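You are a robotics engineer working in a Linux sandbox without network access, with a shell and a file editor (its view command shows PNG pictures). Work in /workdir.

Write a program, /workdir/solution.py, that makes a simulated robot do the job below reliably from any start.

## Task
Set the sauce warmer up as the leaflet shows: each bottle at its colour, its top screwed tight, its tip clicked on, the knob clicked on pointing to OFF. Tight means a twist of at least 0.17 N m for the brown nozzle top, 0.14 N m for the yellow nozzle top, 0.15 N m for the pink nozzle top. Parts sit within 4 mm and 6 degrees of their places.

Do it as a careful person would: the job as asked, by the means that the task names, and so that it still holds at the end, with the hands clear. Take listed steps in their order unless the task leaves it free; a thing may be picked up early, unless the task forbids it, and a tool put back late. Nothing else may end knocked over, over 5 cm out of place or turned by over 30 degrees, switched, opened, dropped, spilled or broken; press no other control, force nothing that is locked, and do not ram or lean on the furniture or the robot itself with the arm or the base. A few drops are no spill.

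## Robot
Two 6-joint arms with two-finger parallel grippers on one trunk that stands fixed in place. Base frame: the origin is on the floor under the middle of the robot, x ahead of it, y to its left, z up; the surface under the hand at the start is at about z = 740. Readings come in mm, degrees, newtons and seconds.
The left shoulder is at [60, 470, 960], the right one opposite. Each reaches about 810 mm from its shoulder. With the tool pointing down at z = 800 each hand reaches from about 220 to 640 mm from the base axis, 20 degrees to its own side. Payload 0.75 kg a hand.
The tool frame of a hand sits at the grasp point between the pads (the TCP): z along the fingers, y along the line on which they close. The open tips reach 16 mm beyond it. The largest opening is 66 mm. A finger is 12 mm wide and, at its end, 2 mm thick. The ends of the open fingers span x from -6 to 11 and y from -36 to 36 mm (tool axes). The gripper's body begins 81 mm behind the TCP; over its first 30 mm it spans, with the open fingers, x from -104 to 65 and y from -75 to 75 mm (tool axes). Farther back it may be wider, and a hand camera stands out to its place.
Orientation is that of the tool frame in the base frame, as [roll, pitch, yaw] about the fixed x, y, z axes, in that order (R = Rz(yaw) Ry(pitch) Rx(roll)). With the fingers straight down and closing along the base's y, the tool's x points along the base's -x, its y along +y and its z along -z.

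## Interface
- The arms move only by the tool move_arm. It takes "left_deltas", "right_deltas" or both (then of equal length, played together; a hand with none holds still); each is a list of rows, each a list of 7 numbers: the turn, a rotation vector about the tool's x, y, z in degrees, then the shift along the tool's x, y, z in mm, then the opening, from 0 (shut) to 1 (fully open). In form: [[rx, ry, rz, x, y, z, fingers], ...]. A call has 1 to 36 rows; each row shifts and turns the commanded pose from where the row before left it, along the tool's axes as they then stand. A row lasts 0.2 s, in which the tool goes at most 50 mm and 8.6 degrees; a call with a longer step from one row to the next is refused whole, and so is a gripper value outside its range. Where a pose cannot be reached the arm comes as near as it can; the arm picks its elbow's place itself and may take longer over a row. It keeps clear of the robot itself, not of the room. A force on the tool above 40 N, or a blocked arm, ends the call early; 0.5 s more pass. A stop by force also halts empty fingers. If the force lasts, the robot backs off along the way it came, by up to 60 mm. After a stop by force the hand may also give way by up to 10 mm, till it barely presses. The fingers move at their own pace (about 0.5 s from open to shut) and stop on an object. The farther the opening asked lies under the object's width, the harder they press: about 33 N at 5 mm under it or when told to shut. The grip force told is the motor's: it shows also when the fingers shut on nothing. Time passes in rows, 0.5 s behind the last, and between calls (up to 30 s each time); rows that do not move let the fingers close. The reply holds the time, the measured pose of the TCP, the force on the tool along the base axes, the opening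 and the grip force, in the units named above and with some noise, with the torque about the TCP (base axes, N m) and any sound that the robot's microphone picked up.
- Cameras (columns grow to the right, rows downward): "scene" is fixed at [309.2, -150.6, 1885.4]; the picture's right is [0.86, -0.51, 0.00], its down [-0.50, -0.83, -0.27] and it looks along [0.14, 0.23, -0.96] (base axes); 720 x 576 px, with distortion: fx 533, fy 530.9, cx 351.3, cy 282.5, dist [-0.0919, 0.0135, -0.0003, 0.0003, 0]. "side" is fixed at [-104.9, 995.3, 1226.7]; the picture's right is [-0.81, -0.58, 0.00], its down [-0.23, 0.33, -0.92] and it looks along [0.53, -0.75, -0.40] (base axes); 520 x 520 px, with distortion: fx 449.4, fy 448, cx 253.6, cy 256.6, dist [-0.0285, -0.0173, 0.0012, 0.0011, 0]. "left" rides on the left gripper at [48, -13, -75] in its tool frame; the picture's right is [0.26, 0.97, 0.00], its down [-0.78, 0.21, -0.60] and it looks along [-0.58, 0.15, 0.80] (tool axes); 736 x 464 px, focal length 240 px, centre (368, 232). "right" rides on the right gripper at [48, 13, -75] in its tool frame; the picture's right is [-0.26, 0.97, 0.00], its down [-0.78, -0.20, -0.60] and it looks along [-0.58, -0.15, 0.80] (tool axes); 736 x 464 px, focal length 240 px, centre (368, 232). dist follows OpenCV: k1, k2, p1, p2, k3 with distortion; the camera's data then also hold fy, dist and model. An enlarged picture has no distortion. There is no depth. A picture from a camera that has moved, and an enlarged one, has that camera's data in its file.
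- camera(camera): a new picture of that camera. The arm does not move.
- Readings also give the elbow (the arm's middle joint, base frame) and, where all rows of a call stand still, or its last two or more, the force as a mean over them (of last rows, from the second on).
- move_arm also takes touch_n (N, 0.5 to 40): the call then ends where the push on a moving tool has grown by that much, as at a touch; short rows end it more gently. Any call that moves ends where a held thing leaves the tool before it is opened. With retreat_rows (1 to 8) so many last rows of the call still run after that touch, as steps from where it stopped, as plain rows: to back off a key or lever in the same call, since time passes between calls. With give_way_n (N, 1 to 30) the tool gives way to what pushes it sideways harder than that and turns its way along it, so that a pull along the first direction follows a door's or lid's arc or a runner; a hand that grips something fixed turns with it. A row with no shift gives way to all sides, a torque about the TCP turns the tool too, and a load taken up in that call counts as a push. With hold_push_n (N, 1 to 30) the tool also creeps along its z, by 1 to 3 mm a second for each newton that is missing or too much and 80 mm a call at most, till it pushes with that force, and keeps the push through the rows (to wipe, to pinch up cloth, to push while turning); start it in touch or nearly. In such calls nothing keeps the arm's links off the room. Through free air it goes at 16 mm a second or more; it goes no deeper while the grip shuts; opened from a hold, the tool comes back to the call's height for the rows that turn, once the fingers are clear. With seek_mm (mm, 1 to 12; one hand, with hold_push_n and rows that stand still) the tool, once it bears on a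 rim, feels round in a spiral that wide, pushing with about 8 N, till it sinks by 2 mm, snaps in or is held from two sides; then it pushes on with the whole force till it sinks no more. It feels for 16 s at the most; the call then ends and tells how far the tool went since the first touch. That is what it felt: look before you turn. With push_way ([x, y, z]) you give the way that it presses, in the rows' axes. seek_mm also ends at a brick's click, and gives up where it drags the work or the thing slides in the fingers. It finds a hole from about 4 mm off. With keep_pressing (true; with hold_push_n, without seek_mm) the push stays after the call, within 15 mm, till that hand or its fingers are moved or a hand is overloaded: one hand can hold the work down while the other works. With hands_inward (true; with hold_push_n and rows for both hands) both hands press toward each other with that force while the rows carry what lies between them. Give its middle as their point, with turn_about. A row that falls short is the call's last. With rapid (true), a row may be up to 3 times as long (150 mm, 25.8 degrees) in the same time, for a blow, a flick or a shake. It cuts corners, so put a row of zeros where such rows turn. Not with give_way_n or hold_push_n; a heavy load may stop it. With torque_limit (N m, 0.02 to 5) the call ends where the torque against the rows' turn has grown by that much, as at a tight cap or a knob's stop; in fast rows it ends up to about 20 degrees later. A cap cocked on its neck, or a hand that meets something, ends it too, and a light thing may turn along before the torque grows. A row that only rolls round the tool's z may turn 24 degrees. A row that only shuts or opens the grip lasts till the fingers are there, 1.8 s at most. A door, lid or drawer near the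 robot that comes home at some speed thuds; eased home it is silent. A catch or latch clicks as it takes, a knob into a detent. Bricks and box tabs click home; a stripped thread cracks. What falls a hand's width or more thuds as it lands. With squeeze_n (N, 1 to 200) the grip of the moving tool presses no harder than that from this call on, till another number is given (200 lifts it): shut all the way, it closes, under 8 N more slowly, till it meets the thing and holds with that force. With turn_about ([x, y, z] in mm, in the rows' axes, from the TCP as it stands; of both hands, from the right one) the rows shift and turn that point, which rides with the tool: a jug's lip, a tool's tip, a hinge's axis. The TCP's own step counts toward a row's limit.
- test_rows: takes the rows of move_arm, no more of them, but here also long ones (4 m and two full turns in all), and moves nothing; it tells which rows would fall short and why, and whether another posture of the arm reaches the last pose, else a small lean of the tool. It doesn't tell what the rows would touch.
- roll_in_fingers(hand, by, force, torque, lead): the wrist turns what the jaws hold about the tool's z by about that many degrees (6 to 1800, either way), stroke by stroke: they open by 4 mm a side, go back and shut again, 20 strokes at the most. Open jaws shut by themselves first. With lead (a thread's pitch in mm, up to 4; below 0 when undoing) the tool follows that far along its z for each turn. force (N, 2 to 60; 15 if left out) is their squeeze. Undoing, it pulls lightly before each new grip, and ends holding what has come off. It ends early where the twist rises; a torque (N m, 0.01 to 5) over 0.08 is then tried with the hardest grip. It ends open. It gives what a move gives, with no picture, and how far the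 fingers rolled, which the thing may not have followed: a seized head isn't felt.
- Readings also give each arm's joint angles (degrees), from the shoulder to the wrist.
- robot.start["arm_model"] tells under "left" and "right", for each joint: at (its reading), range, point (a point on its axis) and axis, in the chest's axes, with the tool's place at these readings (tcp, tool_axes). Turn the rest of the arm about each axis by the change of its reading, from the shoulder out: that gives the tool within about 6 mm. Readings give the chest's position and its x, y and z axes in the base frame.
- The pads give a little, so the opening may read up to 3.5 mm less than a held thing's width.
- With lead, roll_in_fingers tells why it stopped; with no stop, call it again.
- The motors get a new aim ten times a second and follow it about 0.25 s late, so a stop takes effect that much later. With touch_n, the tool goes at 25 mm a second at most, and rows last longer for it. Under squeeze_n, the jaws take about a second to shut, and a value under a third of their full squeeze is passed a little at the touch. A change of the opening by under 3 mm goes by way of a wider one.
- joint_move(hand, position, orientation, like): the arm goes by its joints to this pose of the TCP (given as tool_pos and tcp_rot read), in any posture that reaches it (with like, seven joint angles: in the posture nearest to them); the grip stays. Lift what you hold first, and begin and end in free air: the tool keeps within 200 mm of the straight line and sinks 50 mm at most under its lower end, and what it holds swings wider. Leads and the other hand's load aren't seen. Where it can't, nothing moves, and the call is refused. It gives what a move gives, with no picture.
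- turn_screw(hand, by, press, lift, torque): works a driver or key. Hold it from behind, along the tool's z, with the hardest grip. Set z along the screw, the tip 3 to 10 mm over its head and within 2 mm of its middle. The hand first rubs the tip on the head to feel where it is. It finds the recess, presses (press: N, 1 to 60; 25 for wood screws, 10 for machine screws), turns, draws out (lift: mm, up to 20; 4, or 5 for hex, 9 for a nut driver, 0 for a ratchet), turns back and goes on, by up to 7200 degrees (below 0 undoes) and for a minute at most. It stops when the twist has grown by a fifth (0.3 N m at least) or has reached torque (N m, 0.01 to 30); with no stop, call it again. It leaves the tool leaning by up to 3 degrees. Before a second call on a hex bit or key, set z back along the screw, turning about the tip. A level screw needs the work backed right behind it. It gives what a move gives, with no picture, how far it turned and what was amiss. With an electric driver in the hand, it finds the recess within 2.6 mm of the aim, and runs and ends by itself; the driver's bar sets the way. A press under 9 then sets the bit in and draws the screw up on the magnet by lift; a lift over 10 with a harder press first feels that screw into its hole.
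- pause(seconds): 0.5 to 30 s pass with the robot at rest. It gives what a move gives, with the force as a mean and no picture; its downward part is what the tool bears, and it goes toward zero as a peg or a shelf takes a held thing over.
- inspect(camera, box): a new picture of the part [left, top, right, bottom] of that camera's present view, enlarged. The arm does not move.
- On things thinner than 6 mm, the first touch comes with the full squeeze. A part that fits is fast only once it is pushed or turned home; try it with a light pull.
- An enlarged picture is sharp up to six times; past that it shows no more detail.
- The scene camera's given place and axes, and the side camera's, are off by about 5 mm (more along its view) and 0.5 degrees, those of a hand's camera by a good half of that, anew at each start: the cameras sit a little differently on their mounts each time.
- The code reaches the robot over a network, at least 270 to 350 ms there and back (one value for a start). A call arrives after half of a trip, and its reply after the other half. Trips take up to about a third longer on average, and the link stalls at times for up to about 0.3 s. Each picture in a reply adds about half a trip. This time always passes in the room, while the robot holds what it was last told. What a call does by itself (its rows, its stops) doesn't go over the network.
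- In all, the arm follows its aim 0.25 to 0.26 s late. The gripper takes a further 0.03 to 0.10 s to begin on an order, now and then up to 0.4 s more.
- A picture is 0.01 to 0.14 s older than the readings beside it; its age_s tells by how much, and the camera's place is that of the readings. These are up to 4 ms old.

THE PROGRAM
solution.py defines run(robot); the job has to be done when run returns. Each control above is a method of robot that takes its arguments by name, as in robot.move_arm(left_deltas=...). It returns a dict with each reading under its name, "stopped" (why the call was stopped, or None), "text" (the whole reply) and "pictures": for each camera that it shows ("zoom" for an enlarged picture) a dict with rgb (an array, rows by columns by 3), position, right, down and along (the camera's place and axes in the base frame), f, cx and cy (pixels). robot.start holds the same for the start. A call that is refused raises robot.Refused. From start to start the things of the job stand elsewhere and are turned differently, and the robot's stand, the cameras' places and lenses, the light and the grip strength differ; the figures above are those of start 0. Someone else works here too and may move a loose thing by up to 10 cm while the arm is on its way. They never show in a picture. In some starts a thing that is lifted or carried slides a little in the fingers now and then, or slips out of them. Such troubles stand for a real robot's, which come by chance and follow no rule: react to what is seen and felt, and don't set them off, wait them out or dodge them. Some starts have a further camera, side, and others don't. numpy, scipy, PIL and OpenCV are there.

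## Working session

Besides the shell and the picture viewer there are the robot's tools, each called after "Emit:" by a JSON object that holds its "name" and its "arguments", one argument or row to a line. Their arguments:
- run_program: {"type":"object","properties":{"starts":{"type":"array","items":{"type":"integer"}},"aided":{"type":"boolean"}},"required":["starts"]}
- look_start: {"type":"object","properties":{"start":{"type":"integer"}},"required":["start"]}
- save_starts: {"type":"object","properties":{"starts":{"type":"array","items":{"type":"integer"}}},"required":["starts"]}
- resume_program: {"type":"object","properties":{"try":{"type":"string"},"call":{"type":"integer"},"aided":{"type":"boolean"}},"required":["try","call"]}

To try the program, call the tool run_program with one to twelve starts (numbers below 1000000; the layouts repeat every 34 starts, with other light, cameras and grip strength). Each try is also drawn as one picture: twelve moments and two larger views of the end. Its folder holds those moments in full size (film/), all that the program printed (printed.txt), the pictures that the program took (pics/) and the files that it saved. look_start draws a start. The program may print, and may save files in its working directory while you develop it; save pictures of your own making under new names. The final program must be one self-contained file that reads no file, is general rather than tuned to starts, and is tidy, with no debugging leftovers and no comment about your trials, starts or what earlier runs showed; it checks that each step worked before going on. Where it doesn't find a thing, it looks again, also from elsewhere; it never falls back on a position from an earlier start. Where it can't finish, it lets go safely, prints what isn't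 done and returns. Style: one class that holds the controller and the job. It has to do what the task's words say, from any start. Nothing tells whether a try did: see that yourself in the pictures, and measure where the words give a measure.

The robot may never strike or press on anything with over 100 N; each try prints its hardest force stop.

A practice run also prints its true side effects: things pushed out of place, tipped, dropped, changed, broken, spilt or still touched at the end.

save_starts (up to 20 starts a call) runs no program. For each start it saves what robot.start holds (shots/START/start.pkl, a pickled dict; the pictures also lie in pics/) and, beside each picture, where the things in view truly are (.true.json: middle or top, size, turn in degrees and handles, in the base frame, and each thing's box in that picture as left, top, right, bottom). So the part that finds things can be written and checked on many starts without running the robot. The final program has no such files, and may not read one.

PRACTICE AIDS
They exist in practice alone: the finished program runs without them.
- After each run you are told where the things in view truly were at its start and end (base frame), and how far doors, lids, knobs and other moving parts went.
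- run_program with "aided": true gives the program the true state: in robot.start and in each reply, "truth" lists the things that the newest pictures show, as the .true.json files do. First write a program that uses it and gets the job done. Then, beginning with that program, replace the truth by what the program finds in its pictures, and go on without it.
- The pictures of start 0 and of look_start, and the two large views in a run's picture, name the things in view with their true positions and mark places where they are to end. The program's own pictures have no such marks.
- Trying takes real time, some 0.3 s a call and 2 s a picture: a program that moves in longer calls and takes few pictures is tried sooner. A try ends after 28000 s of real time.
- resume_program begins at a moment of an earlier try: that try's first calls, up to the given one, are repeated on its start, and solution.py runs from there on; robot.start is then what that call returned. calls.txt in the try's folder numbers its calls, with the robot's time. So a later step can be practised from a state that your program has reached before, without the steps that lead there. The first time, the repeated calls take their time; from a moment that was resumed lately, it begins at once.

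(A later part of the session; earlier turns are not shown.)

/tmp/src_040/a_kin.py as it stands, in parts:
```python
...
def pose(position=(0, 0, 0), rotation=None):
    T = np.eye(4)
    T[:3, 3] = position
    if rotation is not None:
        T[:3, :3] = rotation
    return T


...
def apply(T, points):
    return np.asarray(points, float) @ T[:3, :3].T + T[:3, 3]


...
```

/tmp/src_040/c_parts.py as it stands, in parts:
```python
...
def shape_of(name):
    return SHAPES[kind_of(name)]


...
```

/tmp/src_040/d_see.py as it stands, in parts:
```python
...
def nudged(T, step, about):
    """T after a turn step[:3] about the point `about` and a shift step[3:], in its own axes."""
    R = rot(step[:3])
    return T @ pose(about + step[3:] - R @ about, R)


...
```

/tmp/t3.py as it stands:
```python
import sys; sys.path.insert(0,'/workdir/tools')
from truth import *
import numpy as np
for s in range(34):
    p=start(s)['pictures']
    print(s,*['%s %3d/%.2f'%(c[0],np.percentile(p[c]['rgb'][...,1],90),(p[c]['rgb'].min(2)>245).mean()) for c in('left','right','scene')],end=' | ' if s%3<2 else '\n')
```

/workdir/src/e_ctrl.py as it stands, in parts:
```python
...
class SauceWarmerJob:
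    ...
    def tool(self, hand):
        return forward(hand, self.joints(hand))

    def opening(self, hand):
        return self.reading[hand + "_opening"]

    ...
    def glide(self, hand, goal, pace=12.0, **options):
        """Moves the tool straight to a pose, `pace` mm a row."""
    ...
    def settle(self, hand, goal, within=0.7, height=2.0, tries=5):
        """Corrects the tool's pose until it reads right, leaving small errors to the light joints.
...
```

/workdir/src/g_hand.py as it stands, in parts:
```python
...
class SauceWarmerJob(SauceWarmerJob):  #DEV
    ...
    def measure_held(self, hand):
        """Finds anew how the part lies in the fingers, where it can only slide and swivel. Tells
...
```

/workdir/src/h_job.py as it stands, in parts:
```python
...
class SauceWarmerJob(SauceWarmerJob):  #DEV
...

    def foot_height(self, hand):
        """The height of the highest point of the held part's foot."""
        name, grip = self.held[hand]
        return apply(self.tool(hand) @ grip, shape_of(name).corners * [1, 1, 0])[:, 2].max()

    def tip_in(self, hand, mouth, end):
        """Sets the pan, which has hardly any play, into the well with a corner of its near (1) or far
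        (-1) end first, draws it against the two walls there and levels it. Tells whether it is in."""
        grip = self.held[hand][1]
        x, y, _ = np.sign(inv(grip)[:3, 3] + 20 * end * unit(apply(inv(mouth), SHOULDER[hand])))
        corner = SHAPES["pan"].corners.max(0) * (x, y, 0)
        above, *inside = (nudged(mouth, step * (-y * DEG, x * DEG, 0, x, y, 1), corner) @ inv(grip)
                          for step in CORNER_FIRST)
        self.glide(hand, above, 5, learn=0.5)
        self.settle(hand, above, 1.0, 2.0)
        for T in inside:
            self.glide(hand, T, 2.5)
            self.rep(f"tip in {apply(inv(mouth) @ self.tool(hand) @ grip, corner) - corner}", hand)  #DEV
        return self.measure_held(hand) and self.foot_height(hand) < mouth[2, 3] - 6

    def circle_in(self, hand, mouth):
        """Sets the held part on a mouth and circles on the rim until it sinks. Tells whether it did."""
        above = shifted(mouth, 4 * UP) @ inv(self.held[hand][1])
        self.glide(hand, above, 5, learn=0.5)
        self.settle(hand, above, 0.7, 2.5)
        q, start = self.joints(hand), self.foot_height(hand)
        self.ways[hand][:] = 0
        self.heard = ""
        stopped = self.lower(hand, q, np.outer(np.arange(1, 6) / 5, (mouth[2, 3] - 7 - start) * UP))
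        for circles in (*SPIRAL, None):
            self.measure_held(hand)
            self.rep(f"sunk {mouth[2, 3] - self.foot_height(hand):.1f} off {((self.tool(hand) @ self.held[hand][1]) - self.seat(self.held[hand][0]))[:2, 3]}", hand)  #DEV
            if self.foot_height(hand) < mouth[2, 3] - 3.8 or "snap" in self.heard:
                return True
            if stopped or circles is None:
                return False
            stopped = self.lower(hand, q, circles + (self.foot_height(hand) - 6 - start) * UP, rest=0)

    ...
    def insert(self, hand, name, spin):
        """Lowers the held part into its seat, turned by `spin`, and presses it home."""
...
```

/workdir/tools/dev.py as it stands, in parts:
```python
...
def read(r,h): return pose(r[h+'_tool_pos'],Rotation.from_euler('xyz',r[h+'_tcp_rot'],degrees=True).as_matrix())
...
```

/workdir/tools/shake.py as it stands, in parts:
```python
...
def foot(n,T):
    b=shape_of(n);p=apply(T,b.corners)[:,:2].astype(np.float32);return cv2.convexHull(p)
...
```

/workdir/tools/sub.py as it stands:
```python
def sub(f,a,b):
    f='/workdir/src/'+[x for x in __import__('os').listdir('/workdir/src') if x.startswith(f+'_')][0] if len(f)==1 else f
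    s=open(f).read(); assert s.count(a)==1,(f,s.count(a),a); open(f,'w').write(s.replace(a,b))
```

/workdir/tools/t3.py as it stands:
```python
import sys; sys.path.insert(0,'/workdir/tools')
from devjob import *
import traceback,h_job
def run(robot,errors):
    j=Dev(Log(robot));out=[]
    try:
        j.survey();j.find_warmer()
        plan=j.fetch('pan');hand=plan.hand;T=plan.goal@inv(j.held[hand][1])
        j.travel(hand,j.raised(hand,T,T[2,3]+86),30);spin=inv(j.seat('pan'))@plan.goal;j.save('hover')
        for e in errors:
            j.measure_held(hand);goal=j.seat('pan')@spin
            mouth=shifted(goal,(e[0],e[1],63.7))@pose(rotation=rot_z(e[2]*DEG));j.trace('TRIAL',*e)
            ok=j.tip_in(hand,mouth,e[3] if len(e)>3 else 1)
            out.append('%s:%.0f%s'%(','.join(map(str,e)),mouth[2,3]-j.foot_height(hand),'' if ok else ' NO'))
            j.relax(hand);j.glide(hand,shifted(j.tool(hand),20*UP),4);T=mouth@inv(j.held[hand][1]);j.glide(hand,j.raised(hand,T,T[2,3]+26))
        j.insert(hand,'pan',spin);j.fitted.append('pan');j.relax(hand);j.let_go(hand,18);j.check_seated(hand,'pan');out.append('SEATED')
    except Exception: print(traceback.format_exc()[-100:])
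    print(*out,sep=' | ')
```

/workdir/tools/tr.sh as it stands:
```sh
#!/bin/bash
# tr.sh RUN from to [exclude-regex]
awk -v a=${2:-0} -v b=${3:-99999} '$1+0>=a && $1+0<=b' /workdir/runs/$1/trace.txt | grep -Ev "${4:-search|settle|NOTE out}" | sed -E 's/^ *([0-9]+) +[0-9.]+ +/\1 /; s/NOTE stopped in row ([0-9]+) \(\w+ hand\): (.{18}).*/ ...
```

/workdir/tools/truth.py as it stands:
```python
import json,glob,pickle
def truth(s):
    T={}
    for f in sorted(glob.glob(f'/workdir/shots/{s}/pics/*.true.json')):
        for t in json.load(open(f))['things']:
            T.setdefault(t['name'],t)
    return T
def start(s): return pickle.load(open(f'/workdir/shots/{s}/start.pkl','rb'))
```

Emit:
{"name": "run_program", "arguments": {
  "starts": [232,229,236,11]
}}

```text
start 232: the program ran to its end; ended at 418 s after 187 calls; force stops 0; side effects: sw pan is still touched; picture: runs/044_start232/film.png
truly, at the start (base frame, mm): warmer housing middle [476.0, 94.0, 788.0], turned -86.0 degrees; water pan middle [582.0, 470.0, 782.0], turned -151.0 degrees; bottle plate middle [305.0, 312.0, 757.0], turned -91.0 degrees; brown squeeze bottle middle [609.0, -362.0, 814.0], turned -172.0 degrees; yellow squeeze bottle middle [490.0, -120.0, 814.0], turned -21.0 degrees; pink squeeze bottle middle [594.0, -173.0, 814.0], turned 156.0 degrees; brown nozzle top middle [373.0, -149.0, 761.0], turned -56.0 degrees; brown tip cap middle [540.0, -377.0, 749.0], turned -117.0 degrees; yellow nozzle top middle [478.0, -199.0, 761.0], turned -106.0 degrees; yellow tip cap middle [328.0, 6.0, 749.0], turned -112.0 degrees; pink nozzle top middle [412.0, -271.0, 761.0], turned -2.0 degrees; pink tip cap middle [600.0, -271.0, 749.0], turned -41.0 degrees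; thermostat knob middle [295.0, -88.0, 753.0], turned -77.0 degrees; leaflet middle [692.0, 112.0, 873.0], turned -94.0 degrees
truly, at the end (base frame, mm): warmer housing middle [477.0, 94.0, 788.0], turned -86.0 degrees; water pan middle [479.0, 127.0, 841.0], turned 94.0 degrees; bottle plate middle [305.0, 312.0, 757.0], turned -91.0 degrees; brown squeeze bottle middle [609.0, -362.0, 814.0], turned -172.0 degrees; yellow squeeze bottle middle [490.0, -120.0, 814.0], turned -21.0 degrees; pink squeeze bottle middle [594.0, -173.0, 814.0], turned 156.0 degrees; brown nozzle top middle [373.0, -149.0, 761.0], turned -56.0 degrees; brown tip cap middle [540.0, -377.0, 749.0], turned -117.0 degrees; yellow nozzle top middle [478.0, -199.0, 761.0], turned -106.0 degrees; yellow tip cap middle [328.0, 6.0, 749.0], turned -112.0 degrees; pink nozzle top middle [412.0, -271.0, 761.0], turned -2.0 degrees; pink tip cap middle [600.0, -271.0, 749.0], turned -41.0 degrees; thermostat knob middle [295.0, -88.0, 753.0], turned -77.0 degrees; leaflet middle [692.0, 112.0, 873.0], turned -94.0 degrees
RuntimeError(f"the {name} doesn't sit in its place")
RuntimeError: the pan doesn't sit in its place

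0,0,0:18 | 0,0,0,-1:21 | 3,0,0:13 | -3,0,0:18 | 0,3,0:20 | 0,-3,0:12 | 0,0,1:14 | 0,0,-1:22 | 0,-6,0:4 NO | 0,-6,0,-1:15

start 229: the program ran to its end; ended at 176 s after 68 calls; force stops 1, the hardest at 40 N; side effects: sw pan is still touched; picture: runs/044_start229/film.png
truly, at the start (base frame, mm): warmer housing middle [514.0, 217.0, 788.0], turned -88.0 degrees; water pan middle [671.0, 511.0, 782.0], turned -169.0 degrees; bottle plate middle [442.0, 565.0, 757.0], turned -66.0 degrees; brown squeeze bottle middle [516.0, -225.0, 814.0], turned -177.0 degrees; yellow squeeze bottle middle [568.0, -21.0, 814.0], turned 134.0 degrees; pink squeeze bottle middle [555.0, -131.0, 814.0], turned -141.0 degrees; brown nozzle top middle [390.0, 87.0, 761.0], turned -28.0 degrees; brown tip cap middle [259.0, -38.0, 749.0], turned 29.0 degrees; yellow nozzle top middle [377.0, -42.0, 761.0], turned -45.0 degrees; yellow tip cap middle [557.0, -288.0, 749.0], turned 15.0 degrees; pink nozzle top middle [400.0, -289.0, 761.0], turned -142.0 degrees; pink tip cap middle [403.0, -200.0, 749.0], turned 66.0 degrees; thermostat knob middle [316.0, 28.0, 753.0], turned -113.0 degrees; leaflet middle [721.0, 174.0, 873.0], turned -89.0 degrees
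truly, at the end (base frame, mm): warmer housing middle [514.0, 217.0, 788.0], turned -88.0 degrees; water pan middle [649.0, 584.0, 798.0], turned -168.0 degrees; bottle plate middle [442.0, 565.0, 757.0], turned -66.0 degrees; brown squeeze bottle middle [516.0, -225.0, 814.0], turned -177.0 degrees; yellow squeeze bottle middle [568.0, -21.0, 814.0], turned 134.0 degrees; pink squeeze bottle middle [555.0, -131.0, 814.0], turned -141.0 degrees; brown nozzle top middle [390.0, 87.0, 761.0], turned -28.0 degrees; brown tip cap middle [259.0, -38.0, 749.0], turned 29.0 degrees; yellow nozzle top middle [377.0, -42.0, 761.0], turned -45.0 degrees; yellow tip cap middle [557.0, -288.0, 749.0], turned 15.0 degrees; pink nozzle top middle [400.0, -289.0, 761.0], turned -142.0 degrees; pink tip cap middle [403.0, -200.0, 749.0], turned 66.0 degrees; thermostat knob middle [316.0, 28.0, 753.0], turned -113.0 degrees; leaflet middle [721.0, 174.0, 873.0], turned -89.0 degrees
ts limit at 40 N (the readings are from after the stop); the commanded pose is now the measured one

start 236: the program ran to its end; ended at 445 s after 220 calls; force stops 0; side effects: none; picture: runs/044_start236/film.png
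truly, at the start (base frame, mm): warmer housing middle [530.0, 244.0, 788.0], turned -92.0 degrees; water pan middle [636.0, 623.0, 782.0], turned -125.0 degrees; bottle plate middle [448.0, 581.0, 757.0], turned -98.0 degrees; brown squeeze bottle middle [555.0, -202.0, 814.0], turned -12.0 degrees; yellow squeeze bottle middle [614.0, 5.0, 814.0], turned -76.0 degrees; pink squeeze bottle middle [707.0, -98.0, 814.0], turned -27.0 degrees; brown nozzle top middle [470.0, 6.0, 761.0], turned 33.0 degrees; brown tip cap middle [295.0, 38.0, 749.0], turned -74.0 degrees; yellow nozzle top middle [527.0, -67.0, 761.0], turned 166.0 degrees; yellow tip cap middle [634.0, -241.0, 749.0], turned -19.0 degrees; pink nozzle top middle [372.0, -145.0, 761.0], turned 53.0 degrees; pink tip cap middle [325.0, -1.0, 749.0], turned 89.0 degrees; thermostat knob middle [378.0, 211.0, 753.0], turned -65.0 degrees
truly, at the end (base frame, mm): warmer housing middle [530.0, 244.0, 788.0], turned -92.0 degrees; water pan middle [537.0, 276.0, 802.0], turned 88.0 degrees; bottle plate middle [448.0, 581.0, 757.0], turned -98.0 degrees; brown squeeze bottle middle [555.0, -202.0, 814.0], turned -12.0 degrees; yellow squeeze bottle middle [614.0, 5.0, 814.0], turned -76.0 degrees; pink squeeze bottle middle [707.0, -98.0, 814.0], turned -27.0 degrees; brown nozzle top middle [470.0, 6.0, 761.0], turned 33.0 degrees; brown tip cap middle [295.0, 38.0, 749.0], turned -74.0 degrees; yellow nozzle top middle [527.0, -67.0, 761.0], turned 166.0 degrees; yellow tip cap middle [634.0, -241.0, 749.0], turned -19.0 degrees; pink nozzle top middle [372.0, -145.0, 761.0], turned 53.0 degrees; pink tip cap middle [325.0, -1.0, 749.0], turned 89.0 degrees; thermostat knob middle [378.0, 211.0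, 753.0], turned -65.0 degrees; leaflet middle [752.0, 274.0, 873.0], turned -89.0 degrees
0,0,0:22 | 0,0,0,-1:-7 NO | 3,0,0:-8 NO | -3,0,0:20 | 0,3,0:-7 NO | 0,-3,0:19 | 0,0,1:17 | 0,0,-1:18 | 0,-6,0:18 | 0,-6,0,-1:21 | SEATED

start 11: the program ran to its end; ended at 400 s after 186 calls; force stops 0; side effects: none; picture: runs/044_start11/film.png
truly, at the start (base frame, mm): warmer housing middle [543.0, 222.0, 788.0], turned -95.0 degrees; water pan middle [700.0, 567.0, 782.0], turned -17.0 degrees; bottle plate middle [475.0, 671.0, 757.0], turned -107.0 degrees; brown squeeze bottle middle [577.0, -278.0, 814.0], turned 156.0 degrees; yellow squeeze bottle middle [680.0, -48.0, 814.0], turned -38.0 degrees; pink squeeze bottle middle [573.0, 3.0, 814.0], turned -79.0 degrees; brown nozzle top middle [401.0, 62.0, 761.0], turned -122.0 degrees; brown tip cap middle [513.0, -3.0, 749.0], turned 158.0 degrees; yellow nozzle top middle [355.0, -39.0, 761.0], turned -58.0 degrees; yellow tip cap middle [332.0, -190.0, 749.0], turned -114.0 degrees; pink nozzle top middle [598.0, -121.0, 761.0], turned -172.0 degrees; pink tip cap middle [652.0, 152.0, 749.0], turned -44.0 degrees; thermostat knob middle [358.0, 146.0, 753.0], turned -117.0 degrees
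truly, at the end (base frame, mm): warmer housing middle [544.0, 222.0, 788.0], turned -95.0 degrees; water pan middle [552.0, 252.0, 802.0], turned -95.0 degrees; bottle plate middle [475.0, 671.0, 757.0], turned -107.0 degrees; brown squeeze bottle middle [577.0, -278.0, 814.0], turned 156.0 degrees; yellow squeeze bottle middle [680.0, -48.0, 814.0], turned -38.0 degrees; pink squeeze bottle middle [573.0, 3.0, 814.0], turned -79.0 degrees; brown nozzle top middle [401.0, 62.0, 761.0], turned -122.0 degrees; brown tip cap middle [513.0, -3.0, 749.0], turned 158.0 degrees; yellow nozzle top middle [355.0, -39.0, 761.0], turned -58.0 degrees; yellow tip cap middle [332.0, -190.0, 749.0], turned -114.0 degrees; pink nozzle top middle [598.0, -121.0, 761.0], turned -172.0 degrees; pink tip cap middle [652.0, 152.0, 749.0], turned -44.0 degrees; thermostat knob middle [358.0, 146.0, 753.0], turned -117.0 degrees; leaflet middle [778.0, 254.0, 873.0], turned -90.0 degrees
0,0,0:13 NO | 0,0,0,-1:22 | 3,0,0:12 NO | -3,0,0:18 | 0,3,0:20 | 0,-3,0:22 | 0,0,1:21 | 0,0,-1:23 | 0,-6,0:-10 NO | 0,-6,0,-1:-8 NO | SEATED
```

```bash
cd /workdir && f() { tools/tr.sh $1 $2 $3 "search|settle" | sed -E 's/ Mz .*//; s/tip in //' | cut -c1-140; }; f 044_start232 168 190; echo; f 044_start229 43 70; echo; grep -A200 "SAVED hover" runs/044_start11/trace.txt | grep "held\|TRIAL" | cut -c1-90 | head -12
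```

```text
170 [ 4.8  7.8 -8.8] <432.0 115.4 905.9 y92.0 t12.9> F [1.2 -1.8 3.4]
171 [ -1.1   6.4 -10. ] <430.4 121.8 905.3 y92.0 t13.0> F [11.9 -13.7 -3.8]
172 [ -0.7   4.3 -14.5] <428.5 116.5 895.0 y91.8 t11.7> F [-11.8 9.1 0.9]
173 [ -1.1   0.1 -14.8] <426.6 116.3 894.2 y92.0 t10.2> F [-9.9 9.4 -0.4]
174 [  2.4  -3.7 -17.5] <433.7 113.6 892.7 y92.5 t4.1> F [-15.2 9.3 2.5]
175 held pan 0.44 0.46 [-0.30 0.14 -0.64] [-0.74 -0.37 0.24] 4.40
175 tipped True 12.11
176 home [-6.6 -2.7 -0.5] <432.9 112.8 844.6 y92.6 t2.1> F [-16.0 11.8 10.2]
182 measure pan 0.21 0.57 <481.9 119.2 759.3 y-87.0 t0.8> [-0.56 -0.35 -0.56] 
184 measure pan 0.32 0.60 <488.6 120.3 761.8 y-88.3 t1.2> [6.2 0.7 2.0] 
186 measure pan 0.27 0.71 <487.3 119.9 761.6 y-87.6 t0.5> [4.8 0.4 1.8] 
187 measure pan 0.59 0.63 <483.9 123.0 759.8 y-87.2 t13.2> [1.5 3.4 -6.0] 

43 measure housing 0.81 0.63 <516.4 218.6 740.1 y-87.7 t0.0> [-0.60 0.72 0.15] 
43 plan pan 5.89 left True <-1.7 45.8 84.4 y180.0 t16.0> <520.9 251.1 760.1 y-87.7 t0.0>
45 measure pan 0.47 0.48 <678.7 498.5 740.4 y10.7 t0.4> [3.0 -16.1 0.4] 
48 shut 2.90 20.20 [-0.48 0.89 -0.42]
50 held pan 0.32 0.36 [0.24 -0.37 0.85] [0.40 -0.50 -0.28] 2.90
60 plan pan 6.37 left True <-1.7 -45.8 84.4 y180.0 t16.0> <520.9 251.1 760.1 y-87.7 t0.0>
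62 measure pan 0.68 0.65 <677.7 590.6 740.2 y11.6 t0.3> [0.3 3.7 0.2] 
65 shut 2.90 20.30 [-0.3 0.2 -1.5]
67 held pan 0.59 0.39 [0.42 0.05 1.26] [1.08 -0.57 0.02] 2.90
68 STOP 5 the force on the t

  52  141.3 held pan 0.64 0.39 [-0.39 -0.42 -0.90] [0.84 -0.38 -0.51] 2.60
  52  141.3 TRIAL 0 0 0
  61  159.5 held pan 0.25 0.45 [-0.08 -0.09 -0.22] [0.35 0.14 -0.03] 4.30
  65  166.7 held pan 0.68 0.39 [3.9 0.0 2.9] [0.44 0.32 -0.06] 2.60
  65  166.7 TRIAL 0 0 0 -1
  72  181.0 held pan 0.68 0.39 [0.15 0.14 0.27] [-0.43 0.04 0.11] 2.60
  76  187.6 held pan 0.69 0.39 [-0.01 -0.20 -0.25] [0.33 -0.49 -0.04] 2.60
  76  187.6 TRIAL 3 0 0
  83  202.5 held pan 0.23 0.45 [-0.19 -0.18 -0.25] [-1.6 -0.8 -0.1] 3.80
  87  209.4 held pan 0.65 0.39 [0.03 0.03 -0.41] [0.08 -0.01 -0.04] 2.60
  87  209.4 TRIAL -3 0 0
  94  224.5 held pan 0.67 0.39 [0.12 0.05 0.25] [-1.00 -0.02 -0.07] 2.60
```

```bash
cd /workdir && python3 - <<'E'
import sys; sys.path.insert(0,'/workdir/tools')
from sub import sub
sub('e','''CORNER_FIRST = np.array([(9, 3, 0, -4, -5, 5), (9, 3, 0, -4, -5, -8), (9, 3, 0, 4, -5, -10),
                         (9, 0, 0, 4, -5, -15), (7, 0, 0, 2, 4, -16), (0, 0, 0, 1, 3, -20)])
''','''CORNER_FIRST = np.array([(9, 3.5, 0, -7, -7, 5), (9, 3.5, 0, -7, -7, -8), (9, 3.5, 0, 7, -7, -9),
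                         (9, 0, 0, 6, -7, -12), (9, 0, 0, 3, 8, -11), (0, 0, 0, 2, 7, -15)])
''')
sub('h','''        grip = self.held[hand][1]
        x, y, _ = np.sign''','''        grip, width = self.held[hand][1], self.opening(hand)
        x, y, _ = np.sign''')
sub('h','''        return self.measure_held(hand) and self.foot_height(hand) < mouth[2, 3] - 6''','''        pried = self.opening(hand) > width + 1
        return not pried and self.measure_held(hand) and self.foot_height(hand) < mouth[2, 3] - 4''')
E
cat > solution.py <<'E'
import sys; sys.path.insert(0,'/workdir/tools')
import t3
def run(robot): t3.run(robot,[(0,0,0),(0,0,0,-1),(3,0,0),(-3,0,0),(0,3,0),(0,-3,0),(0,0,1),(0,0,-1)])
E
```

```text
(no output)
```

Emit:
{"name": "run_program", "arguments": {
  "starts": [232,194,236,11]
}}

```text
start 232: the program ran to its end; ended at 369 s after 160 calls; force stops 0; side effects: none; picture: runs/045_start232/film.png
truly, at the start (base frame, mm): warmer housing middle [476.0, 94.0, 788.0], turned -86.0 degrees; water pan middle [582.0, 470.0, 782.0], turned -151.0 degrees; bottle plate middle [305.0, 312.0, 757.0], turned -91.0 degrees; brown squeeze bottle middle [609.0, -362.0, 814.0], turned -172.0 degrees; yellow squeeze bottle middle [490.0, -120.0, 814.0], turned -21.0 degrees; pink squeeze bottle middle [594.0, -173.0, 814.0], turned 156.0 degrees; brown nozzle top middle [373.0, -149.0, 761.0], turned -56.0 degrees; brown tip cap middle [540.0, -377.0, 749.0], turned -117.0 degrees; yellow nozzle top middle [478.0, -199.0, 761.0], turned -106.0 degrees; yellow tip cap middle [328.0, 6.0, 749.0], turned -112.0 degrees; pink nozzle top middle [412.0, -271.0, 761.0], turned -2.0 degrees; pink tip cap middle [600.0, -271.0, 749.0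], turned -41.0 degrees; thermostat knob middle [295.0, -88.0, 753.0], turned -77.0 degrees; leaflet middle [692.0, 112.0, 873.0], turned -94.0 degrees
truly, at the end (base frame, mm): warmer housing middle [476.0, 94.0, 788.0], turned -86.0 degrees; water pan middle [479.0, 126.0, 802.0], turned 94.0 degrees; bottle plate middle [305.0, 312.0, 757.0], turned -91.0 degrees; brown squeeze bottle middle [609.0, -362.0, 814.0], turned -172.0 degrees; yellow squeeze bottle middle [490.0, -120.0, 814.0], turned -21.0 degrees; pink squeeze bottle middle [594.0, -173.0, 814.0], turned 156.0 degrees; brown nozzle top middle [373.0, -149.0, 761.0], turned -56.0 degrees; brown tip cap middle [540.0, -377.0, 749.0], turned -117.0 degrees; yellow nozzle top middle [478.0, -199.0, 761.0], turned -106.0 degrees; yellow tip cap middle [328.0, 6.0, 749.0], turned -112.0 degrees; pink nozzle top middle [412.0, -271.0, 761.0], turned -2.0 degrees; pink tip cap middle [600.0, -271.0, 749.0], turned -41.0 degrees; thermostat knob middle [295.0, -88.0, 753.0], turned -77.0 degrees; leaflet middle [692.0, 112.0, 873.0], turned -94.0 degrees
0,0,0:0 NO | 0,0,0,-1:14 | 3,0,0:15 | -3,0,0:9 | 0,3,0:8 | 0,-3,0:17 | 0,0,1:13 | 0,0,-1:7 | SEATED

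start 194: the program ran to its end; ended at 367 s after 168 calls; force stops 0; side effects: none; picture: runs/045_start194/film.png
truly, at the start (base frame, mm): warmer housing middle [416.0, 220.0, 788.0], turned -90.0 degrees; water pan middle [585.0, 565.0, 782.0], turned -47.0 degrees; bottle plate middle [338.0, 517.0, 757.0], turned -54.0 degrees; brown squeeze bottle middle [689.0, -191.0, 814.0], turned -93.0 degrees; yellow squeeze bottle middle [521.0, -1.0, 814.0], turned -61.0 degrees; pink squeeze bottle middle [590.0, -118.0, 814.0], turned -102.0 degrees; brown nozzle top middle [411.0, -46.0, 761.0], turned -147.0 degrees; brown tip cap middle [340.0, -162.0, 749.0], turned 172.0 degrees; yellow nozzle top middle [290.0, -130.0, 761.0], turned 164.0 degrees; yellow tip cap middle [513.0, 88.0, 749.0], turned 35.0 degrees; pink nozzle top middle [512.0, -254.0, 761.0], turned 158.0 degrees; pink tip cap middle [337.0, 19.0, 749.0], turned 139.0 degrees; thermostat knob middle [281.0, -5.0, 753.0], turned 17.0 degrees
truly, at the end (base frame, mm): warmer housing middle [416.0, 220.0, 788.0], turned -90.0 degrees; water pan middle [421.0, 253.0, 802.0], turned -90.0 degrees; bottle plate middle [338.0, 517.0, 757.0], turned -54.0 degrees; brown squeeze bottle middle [689.0, -191.0, 814.0], turned -93.0 degrees; yellow squeeze bottle middle [521.0, -1.0, 814.0], turned -61.0 degrees; pink squeeze bottle middle [590.0, -118.0, 814.0], turned -102.0 degrees; brown nozzle top middle [411.0, -46.0, 761.0], turned -147.0 degrees; brown tip cap middle [340.0, -162.0, 749.0], turned 172.0 degrees; yellow nozzle top middle [290.0, -130.0, 761.0], turned 164.0 degrees; yellow tip cap middle [513.0, 88.0, 749.0], turned 35.0 degrees; pink nozzle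 top middle [512.0, -254.0, 761.0], turned 158.0 degrees; pink tip cap middle [337.0, 19.0, 749.0], turned 139.0 degrees; thermostat knob middle [281.0, -5.0, 753.0], turned 17.0 degrees; leaflet middle [704.0, 161.0, 873.0], turned -90.0 degrees
0,0,0:9 | 0,0,0,-1:12 | 3,0,0:14 | -3,0,0:9 | 0,3,0:9 | 0,-3,0:11 | 0,0,1:14 | 0,0,-1:12 | SEATED

start 236: the program ran to its end; ended at 384 s after 173 calls; force stops 1, the hardest at 40 N; side effects: sw pan is still touched; sw pan does not stay where it was left; picture: runs/045_start236/film.png
truly, at the start (base frame, mm): warmer housing middle [530.0, 244.0, 788.0], turned -92.0 degrees; water pan middle [636.0, 623.0, 782.0], turned -125.0 degrees; bottle plate middle [448.0, 581.0, 757.0], turned -98.0 degrees; brown squeeze bottle middle [555.0, -202.0, 814.0], turned -12.0 degrees; yellow squeeze bottle middle [614.0, 5.0, 814.0], turned -76.0 degrees; pink squeeze bottle middle [707.0, -98.0, 814.0], turned -27.0 degrees; brown nozzle top middle [470.0, 6.0, 761.0], turned 33.0 degrees; brown tip cap middle [295.0, 38.0, 749.0], turned -74.0 degrees; yellow nozzle top middle [527.0, -67.0, 761.0], turned 166.0 degrees; yellow tip cap middle [634.0, -241.0, 749.0], turned -19.0 degrees; pink nozzle top middle [372.0, -145.0, 761.0], turned 53.0 degrees; pink tip cap middle [325.0, -1.0, 749.0], turned 89.0 degrees; thermostat knob middle [378.0, 211.0, 753.0], turned -65.0 degrees
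truly, at the end (base frame, mm): warmer housing middle [531.0, 244.0, 788.0], turned -93.0 degrees; water pan middle [542.0, 277.0, 850.0], turned 87.0 degrees; bottle plate middle [448.0, 581.0, 757.0], turned -98.0 degrees; brown squeeze bottle middle [555.0, -202.0, 814.0], turned -12.0 degrees; yellow squeeze bottle middle [614.0, 5.0, 814.0], turned -76.0 degrees; pink squeeze bottle middle [707.0, -98.0, 814.0], turned -27.0 degrees; brown nozzle top middle [470.0, 6.0, 761.0], turned 33.0 degrees; brown tip cap middle [295.0, 38.0, 749.0], turned -74.0 degrees; yellow nozzle top middle [527.0, -67.0, 761.0], turned 166.0 degrees; yellow tip cap middle [634.0, -241.0, 749.0], turned -19.0 degrees; pink nozzle top middle [372.0, -145.0, 761.0], turned 53.0 degrees; pink tip cap middle [325.0, -1.0, 749.0], turned 89.0 degrees; thermostat knob middle [378.0, 211.0, 753.0], turned -65.0 degrees; leaflet middle [752.0, 274.0, 873.0], turned -89.0 degrees
ts limit at 40 N (the readings are from after the stop); the commanded pose is now the measured one

0,0,0:26 | 0,0,0,-1:-8 NO | 3,0,0:14 | -3,0,0:13 | 0,3,0:12 | 0,-3,0:5 | 0,0,1:11 | 0,0,-1:10

start 11: the program ran to its end; ended at 369 s after 164 calls; force stops 0; side effects: none; picture: runs/045_start11/film.png
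truly, at the start (base frame, mm): warmer housing middle [543.0, 222.0, 788.0], turned -95.0 degrees; water pan middle [700.0, 567.0, 782.0], turned -17.0 degrees; bottle plate middle [475.0, 671.0, 757.0], turned -107.0 degrees; brown squeeze bottle middle [577.0, -278.0, 814.0], turned 156.0 degrees; yellow squeeze bottle middle [680.0, -48.0, 814.0], turned -38.0 degrees; pink squeeze bottle middle [573.0, 3.0, 814.0], turned -79.0 degrees; brown nozzle top middle [401.0, 62.0, 761.0], turned -122.0 degrees; brown tip cap middle [513.0, -3.0, 749.0], turned 158.0 degrees; yellow nozzle top middle [355.0, -39.0, 761.0], turned -58.0 degrees; yellow tip cap middle [332.0, -190.0, 749.0], turned -114.0 degrees; pink nozzle top middle [598.0, -121.0, 761.0], turned -172.0 degrees; pink tip cap middle [652.0, 152.0, 749.0], turned -44.0 degrees; thermostat knob middle [358.0, 146.0, 753.0], turned -117.0 degrees
truly, at the end (base frame, mm): warmer housing middle [543.0, 222.0, 788.0], turned -95.0 degrees; water pan middle [552.0, 253.0, 802.0], turned -95.0 degrees; bottle plate middle [475.0, 671.0, 757.0], turned -107.0 degrees; brown squeeze bottle middle [577.0, -278.0, 814.0], turned 156.0 degrees; yellow squeeze bottle middle [680.0, -48.0, 814.0], turned -38.0 degrees; pink squeeze bottle middle [573.0, 3.0, 814.0], turned -79.0 degrees; brown nozzle top middle [401.0, 62.0, 761.0], turned -122.0 degrees; brown tip cap middle [513.0, -3.0, 749.0], turned 158.0 degrees; yellow nozzle top middle [355.0, -39.0, 761.0], turned -58.0 degrees; yellow tip cap middle [332.0, -190.0, 749.0], turned -114.0 degrees; pink nozzle top middle [598.0, -121.0, 761.0], turned -172.0 degrees; pink tip cap middle [652.0, 152.0, 749.0], turned -44.0 degrees; thermostat knob middle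 [358.0, 146.0, 753.0], turned -117.0 degrees; leaflet middle [778.0, 254.0, 873.0], turned -90.0 degrees
0,0,0:9 | 0,0,0,-1:12 | 3,0,0:15 | -3,0,0:8 | 0,3,0:8 | 0,-3,0:13 | 0,0,1:10 | 0,0,-1:12 | SEATED
```

```bash
cd /workdir && f() { tools/tr.sh $1 $2 $3 "search|settle" | sed -E 's/ Mz [^ ]*//; s/tip in //' | cut -c1-140; }; f 045_start232 50 66; echo; f 045_start236 50 84; echo; f 045_start236 156 175;  tools/tr.sh 045_start236 172 175 nothing | tail -3; grep -h " home\|tipped" runs/045_*/trace.txt | cut -c1-130
```

```text
50 held pan 0.65 0.47 [-0.43 0.29 -0.36] [1.34 -0.83 0.12] 2.60
51 SAVED hover
52 held pan 0.63 0.47 [-0.5 -0.5 -1.6] [1.18 0.10 0.15] 2.60
52 TRIAL 0 0 0
56 [  5.8   7.1 -10.6] <431.4 115.7 898.1 y93.1 t11.4> F [1.6 -1.7 2.1] op 2.60
57 [ 0.3  6.4 -7.2] <427.7 122.6 902.9 y92.3 t12.4> F [11.6 -16.0 -4.0] op 2.60
58 [  0.1   3.7 -11.8] <426.4 117.3 891.6 y92.6 t11.4> F [-10.1 6.3 -0.8] op 2.60
59 [-1.4 -0.9 -8.1] <421.0 118.6 895.2 y92.8 t12.3> F [16.9 -14.3 -5.0] op 2.60
60 [ -3.5  -1.7 -14.9] <432.8 120.5 888.5 y92.9 t3.4> F [-7.8 8.8 -2.4] op 2.60
61 held pan 0.75 0.46 [1.25 -0.99 -1.45] [-0.8 -5.4 -0.2] 2.60
65 held pan 0.83 0.47 [0.03 -0.06 0.38] [0.90 -0.38 -0.07] 2.60
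65 TRIAL 0 0 0 -1

50 held pan 0.64 0.33 [-0.00 0.21 -1.08] [-2.7 -0.4 -0.0] 2.60
51 SAVED hover
52 held pan 0.58 0.34 [-0.02 -0.56 1.03] [3.0 1.3 -0.6] 2.60
52 TRIAL 0 0 0
56 [ 7.  -7.4 -6.5] <584.0 268.4 905.8 y87.4 t9.6> F [25.1 -8.0 3.5] op 2.60
57 [ 2.5 -8.  -9.5] <583.1 273.2 903.3 y87.1 t9.8> F [26.7 -12.9 0.8] op 2.60
58 [-0.5 -5.1 -7.3] <585.0 271.0 899.0 y86.9 t8.2> F [-10.6 1.7 2.0] op 2.60
59 [-0.3 -4.7 -6.6] <585.8 270.6 899.3 y87.0 t8.3> F [-20.7 5.3 -2.1] op 2.60
60 [ -0.1  -0.6 -23.6] <580.1 269.7 881.8 y86.8 t1.7> F [22.3 -9.2 -1.0] op 2.60
61 held pan 0.49 0.33 [0.1 0.4 3.0] [-2.4 0.4 0.1] 2.60
65 held pan 0.62 0.32 [-0.11 -0.62 -0.79] [1.9 1.4 -0.2] 2.60
65 TRIAL 0 0 0 -1
74 [-6.7 -5.6  4.8] <584.2 272.4 917.6 y87.0 t7.5> F [-6.2 2.0 -5.5] op 2.60
75 [-6.6 -5.3  5.2] <584.4 272.4 917.9 y87.0 t7.4> F [-5.3 1.7 -5.3] op 2.60
76 [  3.9  -6.3 -21. ] <584.9 265.4 886.9 y87.9 t10.0> F [0.00 -0.40 -1.26] op 3.40
77 [  3.8  -7.5 -22.6] <584.3 265.5 885.4 y87.8 t10.3> F [1.9 -1.1 -2.5] op 3.60
78 [  4.6  -0.7 -31.5] <580.8 265.1 877.1 y87.2 t3.6> F [22.1 -8.6 1.5] op 2.60
79 held pan 0.44 0.34 [4.7 -0.1 3.1] [0.7 17.7 -0.2] 2.60
83 held pan 0.53 0.33 [0.68 0.16 0.28] [-0.64 -0.02 0.25] 2.60
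83 TRIAL 3 0 0

156 [-4.6 -5.7 -9.4] <587.7 278.8 910.4 y89.5 t25.1> F [31.2 -7.0 -2.8] op 2.60
157 [ -5.1  -8.2 -11.7] <585.7 274.1 901.6 y89.6 t22.3> F [-26.1 5.4 -5.7] op 2.60
158 [ -2.9   0.1 -10.7] <596.5 270.4 901.1 y90.4 t22.3> F [-25.0 6.4 -2.4] op 2.90
159 [ -1.5   0.4 -17.9] <582.6 269.9 895.6 y87.2 t19.8> F [19.7 -4.1 -1.9] op 2.90
160 held pan 0.54 0.34 [-4.9 0.7 -3.6] [-0.80 1.26 0.56] 2.90
164 held pan 0.55 0.34 [0.92 0.66 1.46] [-1.42 -0.15 0.51] 2.60
165 moved? 0.42 0.42 0.40 [0.00 0.00 0.00]
169 [ 6.9 -8.2 -8.5] <584.1 271.4 907.7 y92.0 t27.4> F [-5.5 0.9 -0.3] op 2.60
170 [-2.6 -7.7 -9.9] <584.1 281.2 906.8 y91.5 t27.6> F [31.4 -8.5 -2.8] op 2.60
171 [-3.3 -5.6 -9.8] <585.1 276.4 900.6 y91.1 t24.2> F [-15.8 2.6 -2.6] op 2.60
172 [-1.8  4.3 -9.4] <595.4 274.1 900.4 y91.3 t24.1> F [-24.9 5.1 -3.7] op 2.60
173 STOP 4 the force on the t
172 tip in [-1.8  4.3 -9.4] <595.4 274.1 900.4 y91.3 t24.1> F [-24.9 5.1 -3.7] Mz -0.003 op 2.60
173 STOP 4 the force on the t
 157  355.7 tipped True 12.71
 158  360.4 home [ 1.  -1.3  0.5] <506.1 261.3 850.5 y84.8 t9.5> F [2.8 -0.7 11.4] Mz -0.039 op 2.60 33.00
 161  354.2 tipped True 11.86
 162  358.4 home [0.9 2.6 2.5] <371.7 249.1 843.4 y90.6 t6.5> F [0.3 -1.4 18.1] Mz -0.022 op 2.60 33.20
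 153  353.9 tipped True 5.54
 154  358.5 home [ 0.1 -4.3  1.2] <437.0 110.3 844.4 y93.6 t24.9> F [-15.9 18.9 5.3] Mz 0.067 op 2.60 25.10
```

```bash
cd /workdir && python3 - <<'E'
import sys,re; sys.path.insert(0,'/workdir/tools')
from sub import sub
s=open('/workdir/src/h_job.py').read()
a=s.index('    def foot_height(');b=s.index('    def circle_in(')
s=s[:a]+'''    def foot_height(self, hand):
        """The height of the highest point of the held part's foot."""
        return apply(self.carried(hand), shape_of(self.held[hand][0]).corners * (1, 1, 0))[:, 2].max()

    def tip_in(self, hand, mouth, end):
        """Sets the pan, which has hardly any play, into the well with a corner of its near (1) or far
        (-1) end first, draws it against the two walls there and levels it. Tells whether it is in."""
        def tool_at(step):
            return nudged(mouth, step * (-y * DEG, x * DEG, 0, x, y, 1), corner) @ inv(self.held[hand][1])

        x, y, _ = np.sign(apply(inv(mouth), SHOULDER[hand])) * (end, 1, 0)
        corner, width = SHAPES["pan"].corners.max(0) * (x, y, 0), self.opening(hand)
        self.glide(hand, tool_at(CORNER_FIRST[0]), 5, learn=0.5)
        self.settle(hand, tool_at(CORNER_FIRST[0]), 1.5, 2.0)
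        for steps in (CORNER_FIRST[1:3], CORNER_FIRST[3:]):
            for step in steps:
                self.glide(hand, tool_at(step), 2.5)
                self.rep(f"tip in {apply(inv(mouth) @ self.carried(hand), corner) - corner}", hand)  #DEV
            self.measure_held(hand)
            mouth = mouth @ pose((apply(inv(mouth) @ self.carried(hand), corner) - corner) * (1, 0, 0))
        pried_open = self.opening(hand) > width + 1
        return not pried_open and self.foot_height(hand) < mouth[2, 3] - 4

'''+s[b:]
s=s.replace('(self.tool(hand) @ self.held[hand][1])','self.carried(hand)').replace('self.tool(hand) @ self.held[hand][1]','self.carried(hand)')
open('/workdir/src/h_job.py','w').write(s)
sub('e','''    def opening(self, hand):''','''    def carried(self, hand):
        """The pose of the part in the hand."""
        return self.tool(hand) @ self.held[hand][1]

    def opening(self, hand):''')
sub('e','''CORNER_FIRST = np.array([(9, 3.5, 0, -7, -7, 5), (9, 3.5, 0, -7, -7, -8), (9, 3.5, 0, 7, -7, -9),
                         (9, 0, 0, 6, -7, -12), (9, 0, 0, 3, 8, -11), (0, 0, 0, 2, 7, -15)])
''','''CORNER_FIRST = np.array([(9, 3.5, 0, -7, -7, 5), (9, 3.5, 0, -7, -7, -8), (9, 3.5, 0, 6, -7, -9),
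                         (9, 0, 0, 1.5, -7, -12), (9, 0, 0, 0, 8, -11), (0, 0, 0, -1, 7, -15),
                         (0, 0, 0, -1, 2, -18)])
''')
E
grep -n "carried" src/h_job.py | cut -c1-140
```

```text
62:        return apply(self.carried(hand), shape_of(self.held[hand][0]).corners * (1, 1, 0))[:, 2].max()
77:                self.rep(f"tip in {apply(inv(mouth) @ self.carried(hand), corner) - corner}", hand)  #DEV
79:            mouth = mouth @ pose((apply(inv(mouth) @ self.carried(hand), corner) - corner) * (1, 0, 0))
94:            self.rep(f"sunk {mouth[2, 3] - self.foot_height(hand):.1f} off {(self.carried(hand) - self.seat(self.held[hand][0]))[:2, 3]}"
103:        placed = self.carried(hand)
109:                self.rep(f"click {push} {(self.carried(hand) - goal)[:3, 3]}", hand)  #DEV
116:        self.rep(f"home {(self.carried(hand) - goal)[:3, 3]}", hand)  #DEV
117:        return self.carried(hand)[2, 3] < goal[2, 3] + 8
122:        hanging = pose(self.carried(hand)[:3, 3] - SEATS["top"][1])
```

Emit:
{"name": "run_program", "arguments": {
  "starts": [232,194,236,229]
}}

```text
start 232: the program ran to its end; ended at 393 s after 180 calls; force stops 0; side effects: none; picture: runs/046_start232/film.png
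truly, at the start (base frame, mm): warmer housing middle [476.0, 94.0, 788.0], turned -86.0 degrees; water pan middle [582.0, 470.0, 782.0], turned -151.0 degrees; bottle plate middle [305.0, 312.0, 757.0], turned -91.0 degrees; brown squeeze bottle middle [609.0, -362.0, 814.0], turned -172.0 degrees; yellow squeeze bottle middle [490.0, -120.0, 814.0], turned -21.0 degrees; pink squeeze bottle middle [594.0, -173.0, 814.0], turned 156.0 degrees; brown nozzle top middle [373.0, -149.0, 761.0], turned -56.0 degrees; brown tip cap middle [540.0, -377.0, 749.0], turned -117.0 degrees; yellow nozzle top middle [478.0, -199.0, 761.0], turned -106.0 degrees; yellow tip cap middle [328.0, 6.0, 749.0], turned -112.0 degrees; pink nozzle top middle [412.0, -271.0, 761.0], turned -2.0 degrees; pink tip cap middle [600.0, -271.0, 749.0], turned -41.0 degrees; thermostat knob middle [295.0, -88.0, 753.0], turned -77.0 degrees; leaflet middle [692.0, 112.0, 873.0], turned -94.0 degrees
truly, at the end (base frame, mm): warmer housing middle [476.0, 94.0, 788.0], turned -86.0 degrees; water pan middle [479.0, 127.0, 802.0], turned 94.0 degrees; bottle plate middle [305.0, 312.0, 757.0], turned -91.0 degrees; brown squeeze bottle middle [609.0, -362.0, 814.0], turned -172.0 degrees; yellow squeeze bottle middle [490.0, -120.0, 814.0], turned -21.0 degrees; pink squeeze bottle middle [594.0, -173.0, 814.0], turned 156.0 degrees; brown nozzle top middle [373.0, -149.0, 761.0], turned -56.0 degrees; brown tip cap middle [540.0, -377.0, 749.0], turned -117.0 degrees; yellow nozzle top middle [478.0, -199.0, 761.0], turned -106.0 degrees; yellow tip cap middle [328.0, 6.0, 749.0], turned -112.0 degrees; pink nozzle top middle [412.0, -271.0, 761.0], turned -2.0 degrees; pink tip cap middle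 [600.0, -271.0, 749.0], turned -41.0 degrees; thermostat knob middle [295.0, -88.0, 753.0], turned -77.0 degrees; leaflet middle [692.0, 112.0, 873.0], turned -94.0 degrees
0,0,0:19 | 0,0,0,-1:19 | 3,0,0:20 | -3,0,0:18 | 0,3,0:19 | 0,-3,0:19 | 0,0,1:19 | 0,0,-1:18 | SEATED

start 194: the program ran to its end; ended at 376 s after 177 calls; force stops 0; side effects: none; picture: runs/046_start194/film.png
truly, at the start (base frame, mm): warmer housing middle [416.0, 220.0, 788.0], turned -90.0 degrees; water pan middle [585.0, 565.0, 782.0], turned -47.0 degrees; bottle plate middle [338.0, 517.0, 757.0], turned -54.0 degrees; brown squeeze bottle middle [689.0, -191.0, 814.0], turned -93.0 degrees; yellow squeeze bottle middle [521.0, -1.0, 814.0], turned -61.0 degrees; pink squeeze bottle middle [590.0, -118.0, 814.0], turned -102.0 degrees; brown nozzle top middle [411.0, -46.0, 761.0], turned -147.0 degrees; brown tip cap middle [340.0, -162.0, 749.0], turned 172.0 degrees; yellow nozzle top middle [290.0, -130.0, 761.0], turned 164.0 degrees; yellow tip cap middle [513.0, 88.0, 749.0], turned 35.0 degrees; pink nozzle top middle [512.0, -254.0, 761.0], turned 158.0 degrees; pink tip cap middle [337.0, 19.0, 749.0], turned 139.0 degrees; thermostat knob middle [281.0, -5.0, 753.0], turned 17.0 degrees
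truly, at the end (base frame, mm): warmer housing middle [416.0, 220.0, 788.0], turned -90.0 degrees; water pan middle [422.0, 253.0, 802.0], turned -90.0 degrees; bottle plate middle [338.0, 517.0, 757.0], turned -54.0 degrees; brown squeeze bottle middle [689.0, -191.0, 814.0], turned -93.0 degrees; yellow squeeze bottle middle [521.0, -1.0, 814.0], turned -61.0 degrees; pink squeeze bottle middle [590.0, -118.0, 814.0], turned -102.0 degrees; brown nozzle top middle [411.0, -46.0, 761.0], turned -147.0 degrees; brown tip cap middle [340.0, -162.0, 749.0], turned 172.0 degrees; yellow nozzle top middle [290.0, -130.0, 761.0], turned 164.0 degrees; yellow tip cap middle [513.0, 88.0, 749.0], turned 35.0 degrees; pink nozzle top middle [512.0, -254.0, 761.0], turned 158.0 degrees; pink tip cap middle [337.0, 19.0, 749.0], turned 139.0 degrees; thermostat knob middle [281.0, -5.0, 753.0], turned 17.0 degrees; leaflet middle [704.0, 161.0, 873.0], turned -90.0 degrees
0,0,0:19 | 0,0,0,-1:20 | 3,0,0:22 | -3,0,0:18 | 0,3,0:19 | 0,-3,0:20 | 0,0,1:20 | 0,0,-1:19 | SEATED

start 236: the program ran to its end; ended at 396 s after 177 calls; force stops 0; side effects: none; picture: runs/046_start236/film.png
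truly, at the start (base frame, mm): warmer housing middle [530.0, 244.0, 788.0], turned -92.0 degrees; water pan middle [636.0, 623.0, 782.0], turned -125.0 degrees; bottle plate middle [448.0, 581.0, 757.0], turned -98.0 degrees; brown squeeze bottle middle [555.0, -202.0, 814.0], turned -12.0 degrees; yellow squeeze bottle middle [614.0, 5.0, 814.0], turned -76.0 degrees; pink squeeze bottle middle [707.0, -98.0, 814.0], turned -27.0 degrees; brown nozzle top middle [470.0, 6.0, 761.0], turned 33.0 degrees; brown tip cap middle [295.0, 38.0, 749.0], turned -74.0 degrees; yellow nozzle top middle [527.0, -67.0, 761.0], turned 166.0 degrees; yellow tip cap middle [634.0, -241.0, 749.0], turned -19.0 degrees; pink nozzle top middle [372.0, -145.0, 761.0], turned 53.0 degrees; pink tip cap middle [325.0, -1.0, 749.0], turned 89.0 degrees; thermostat knob middle [378.0, 211.0, 753.0], turned -65.0 degrees
truly, at the end (base frame, mm): warmer housing middle [530.0, 244.0, 788.0], turned -92.0 degrees; water pan middle [536.0, 276.0, 802.0], turned 88.0 degrees; bottle plate middle [448.0, 581.0, 757.0], turned -98.0 degrees; brown squeeze bottle middle [555.0, -202.0, 814.0], turned -12.0 degrees; yellow squeeze bottle middle [614.0, 5.0, 814.0], turned -76.0 degrees; pink squeeze bottle middle [707.0, -98.0, 814.0], turned -27.0 degrees; brown nozzle top middle [470.0, 6.0, 761.0], turned 33.0 degrees; brown tip cap middle [295.0, 38.0, 749.0], turned -74.0 degrees; yellow nozzle top middle [527.0, -67.0, 761.0], turned 166.0 degrees; yellow tip cap middle [634.0, -241.0, 749.0], turned -19.0 degrees; pink nozzle top middle [372.0, -145.0, 761.0], turned 53.0 degrees; pink tip cap middle [325.0, -1.0, 749.0], turned 89.0 degrees; thermostat knob middle [378.0, 211.0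, 753.0], turned -65.0 degrees; leaflet middle [752.0, 274.0, 873.0], turned -89.0 degrees
0,0,0:21 | 0,0,0,-1:20 | 3,0,0:20 | -3,0,0:16 | 0,3,0:20 | 0,-3,0:20 | 0,0,1:19 | 0,0,-1:19 | SEATED

start 229: the program ran to its end; ended at 385 s after 179 calls; force stops 0; side effects: none; picture: runs/046_start229/film.png
truly, at the start (base frame, mm): warmer housing middle [514.0, 217.0, 788.0], turned -88.0 degrees; water pan middle [671.0, 511.0, 782.0], turned -169.0 degrees; bottle plate middle [442.0, 565.0, 757.0], turned -66.0 degrees; brown squeeze bottle middle [516.0, -225.0, 814.0], turned -177.0 degrees; yellow squeeze bottle middle [568.0, -21.0, 814.0], turned 134.0 degrees; pink squeeze bottle middle [555.0, -131.0, 814.0], turned -141.0 degrees; brown nozzle top middle [390.0, 87.0, 761.0], turned -28.0 degrees; brown tip cap middle [259.0, -38.0, 749.0], turned 29.0 degrees; yellow nozzle top middle [377.0, -42.0, 761.0], turned -45.0 degrees; yellow tip cap middle [557.0, -288.0, 749.0], turned 15.0 degrees; pink nozzle top middle [400.0, -289.0, 761.0], turned -142.0 degrees; pink tip cap middle [403.0, -200.0, 749.0], turned 66.0 degrees; thermostat knob middle [316.0, 28.0, 753.0], turned -113.0 degrees; leaflet middle [721.0, 174.0, 873.0], turned -89.0 degrees
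truly, at the end (base frame, mm): warmer housing middle [514.0, 217.0, 788.0], turned -88.0 degrees; water pan middle [518.0, 250.0, 802.0], turned 92.0 degrees; bottle plate middle [442.0, 565.0, 757.0], turned -66.0 degrees; brown squeeze bottle middle [516.0, -225.0, 814.0], turned -177.0 degrees; yellow squeeze bottle middle [568.0, -21.0, 814.0], turned 134.0 degrees; pink squeeze bottle middle [555.0, -131.0, 814.0], turned -141.0 degrees; brown nozzle top middle [390.0, 87.0, 761.0], turned -28.0 degrees; brown tip cap middle [259.0, -38.0, 749.0], turned 29.0 degrees; yellow nozzle top middle [377.0, -42.0, 761.0], turned -45.0 degrees; yellow tip cap middle [557.0, -288.0, 749.0], turned 15.0 degrees; pink nozzle top middle [400.0, -289.0, 761.0], turned -142.0 degrees; pink tip cap middle [403.0, -200.0, 749.0], turned 66.0 degrees; thermostat knob middle [316.0, 28.0, 753.0], turned -113.0 degrees; leaflet middle [721.0, 174.0, 873.0], turned -89.0 degrees
0,0,0:14 | 0,0,0,-1:19 | 3,0,0:16 | -3,0,0:18 | 0,3,0:18 | 0,-3,0:19 | 0,0,1:19 | 0,0,-1:18 | SEATED
```

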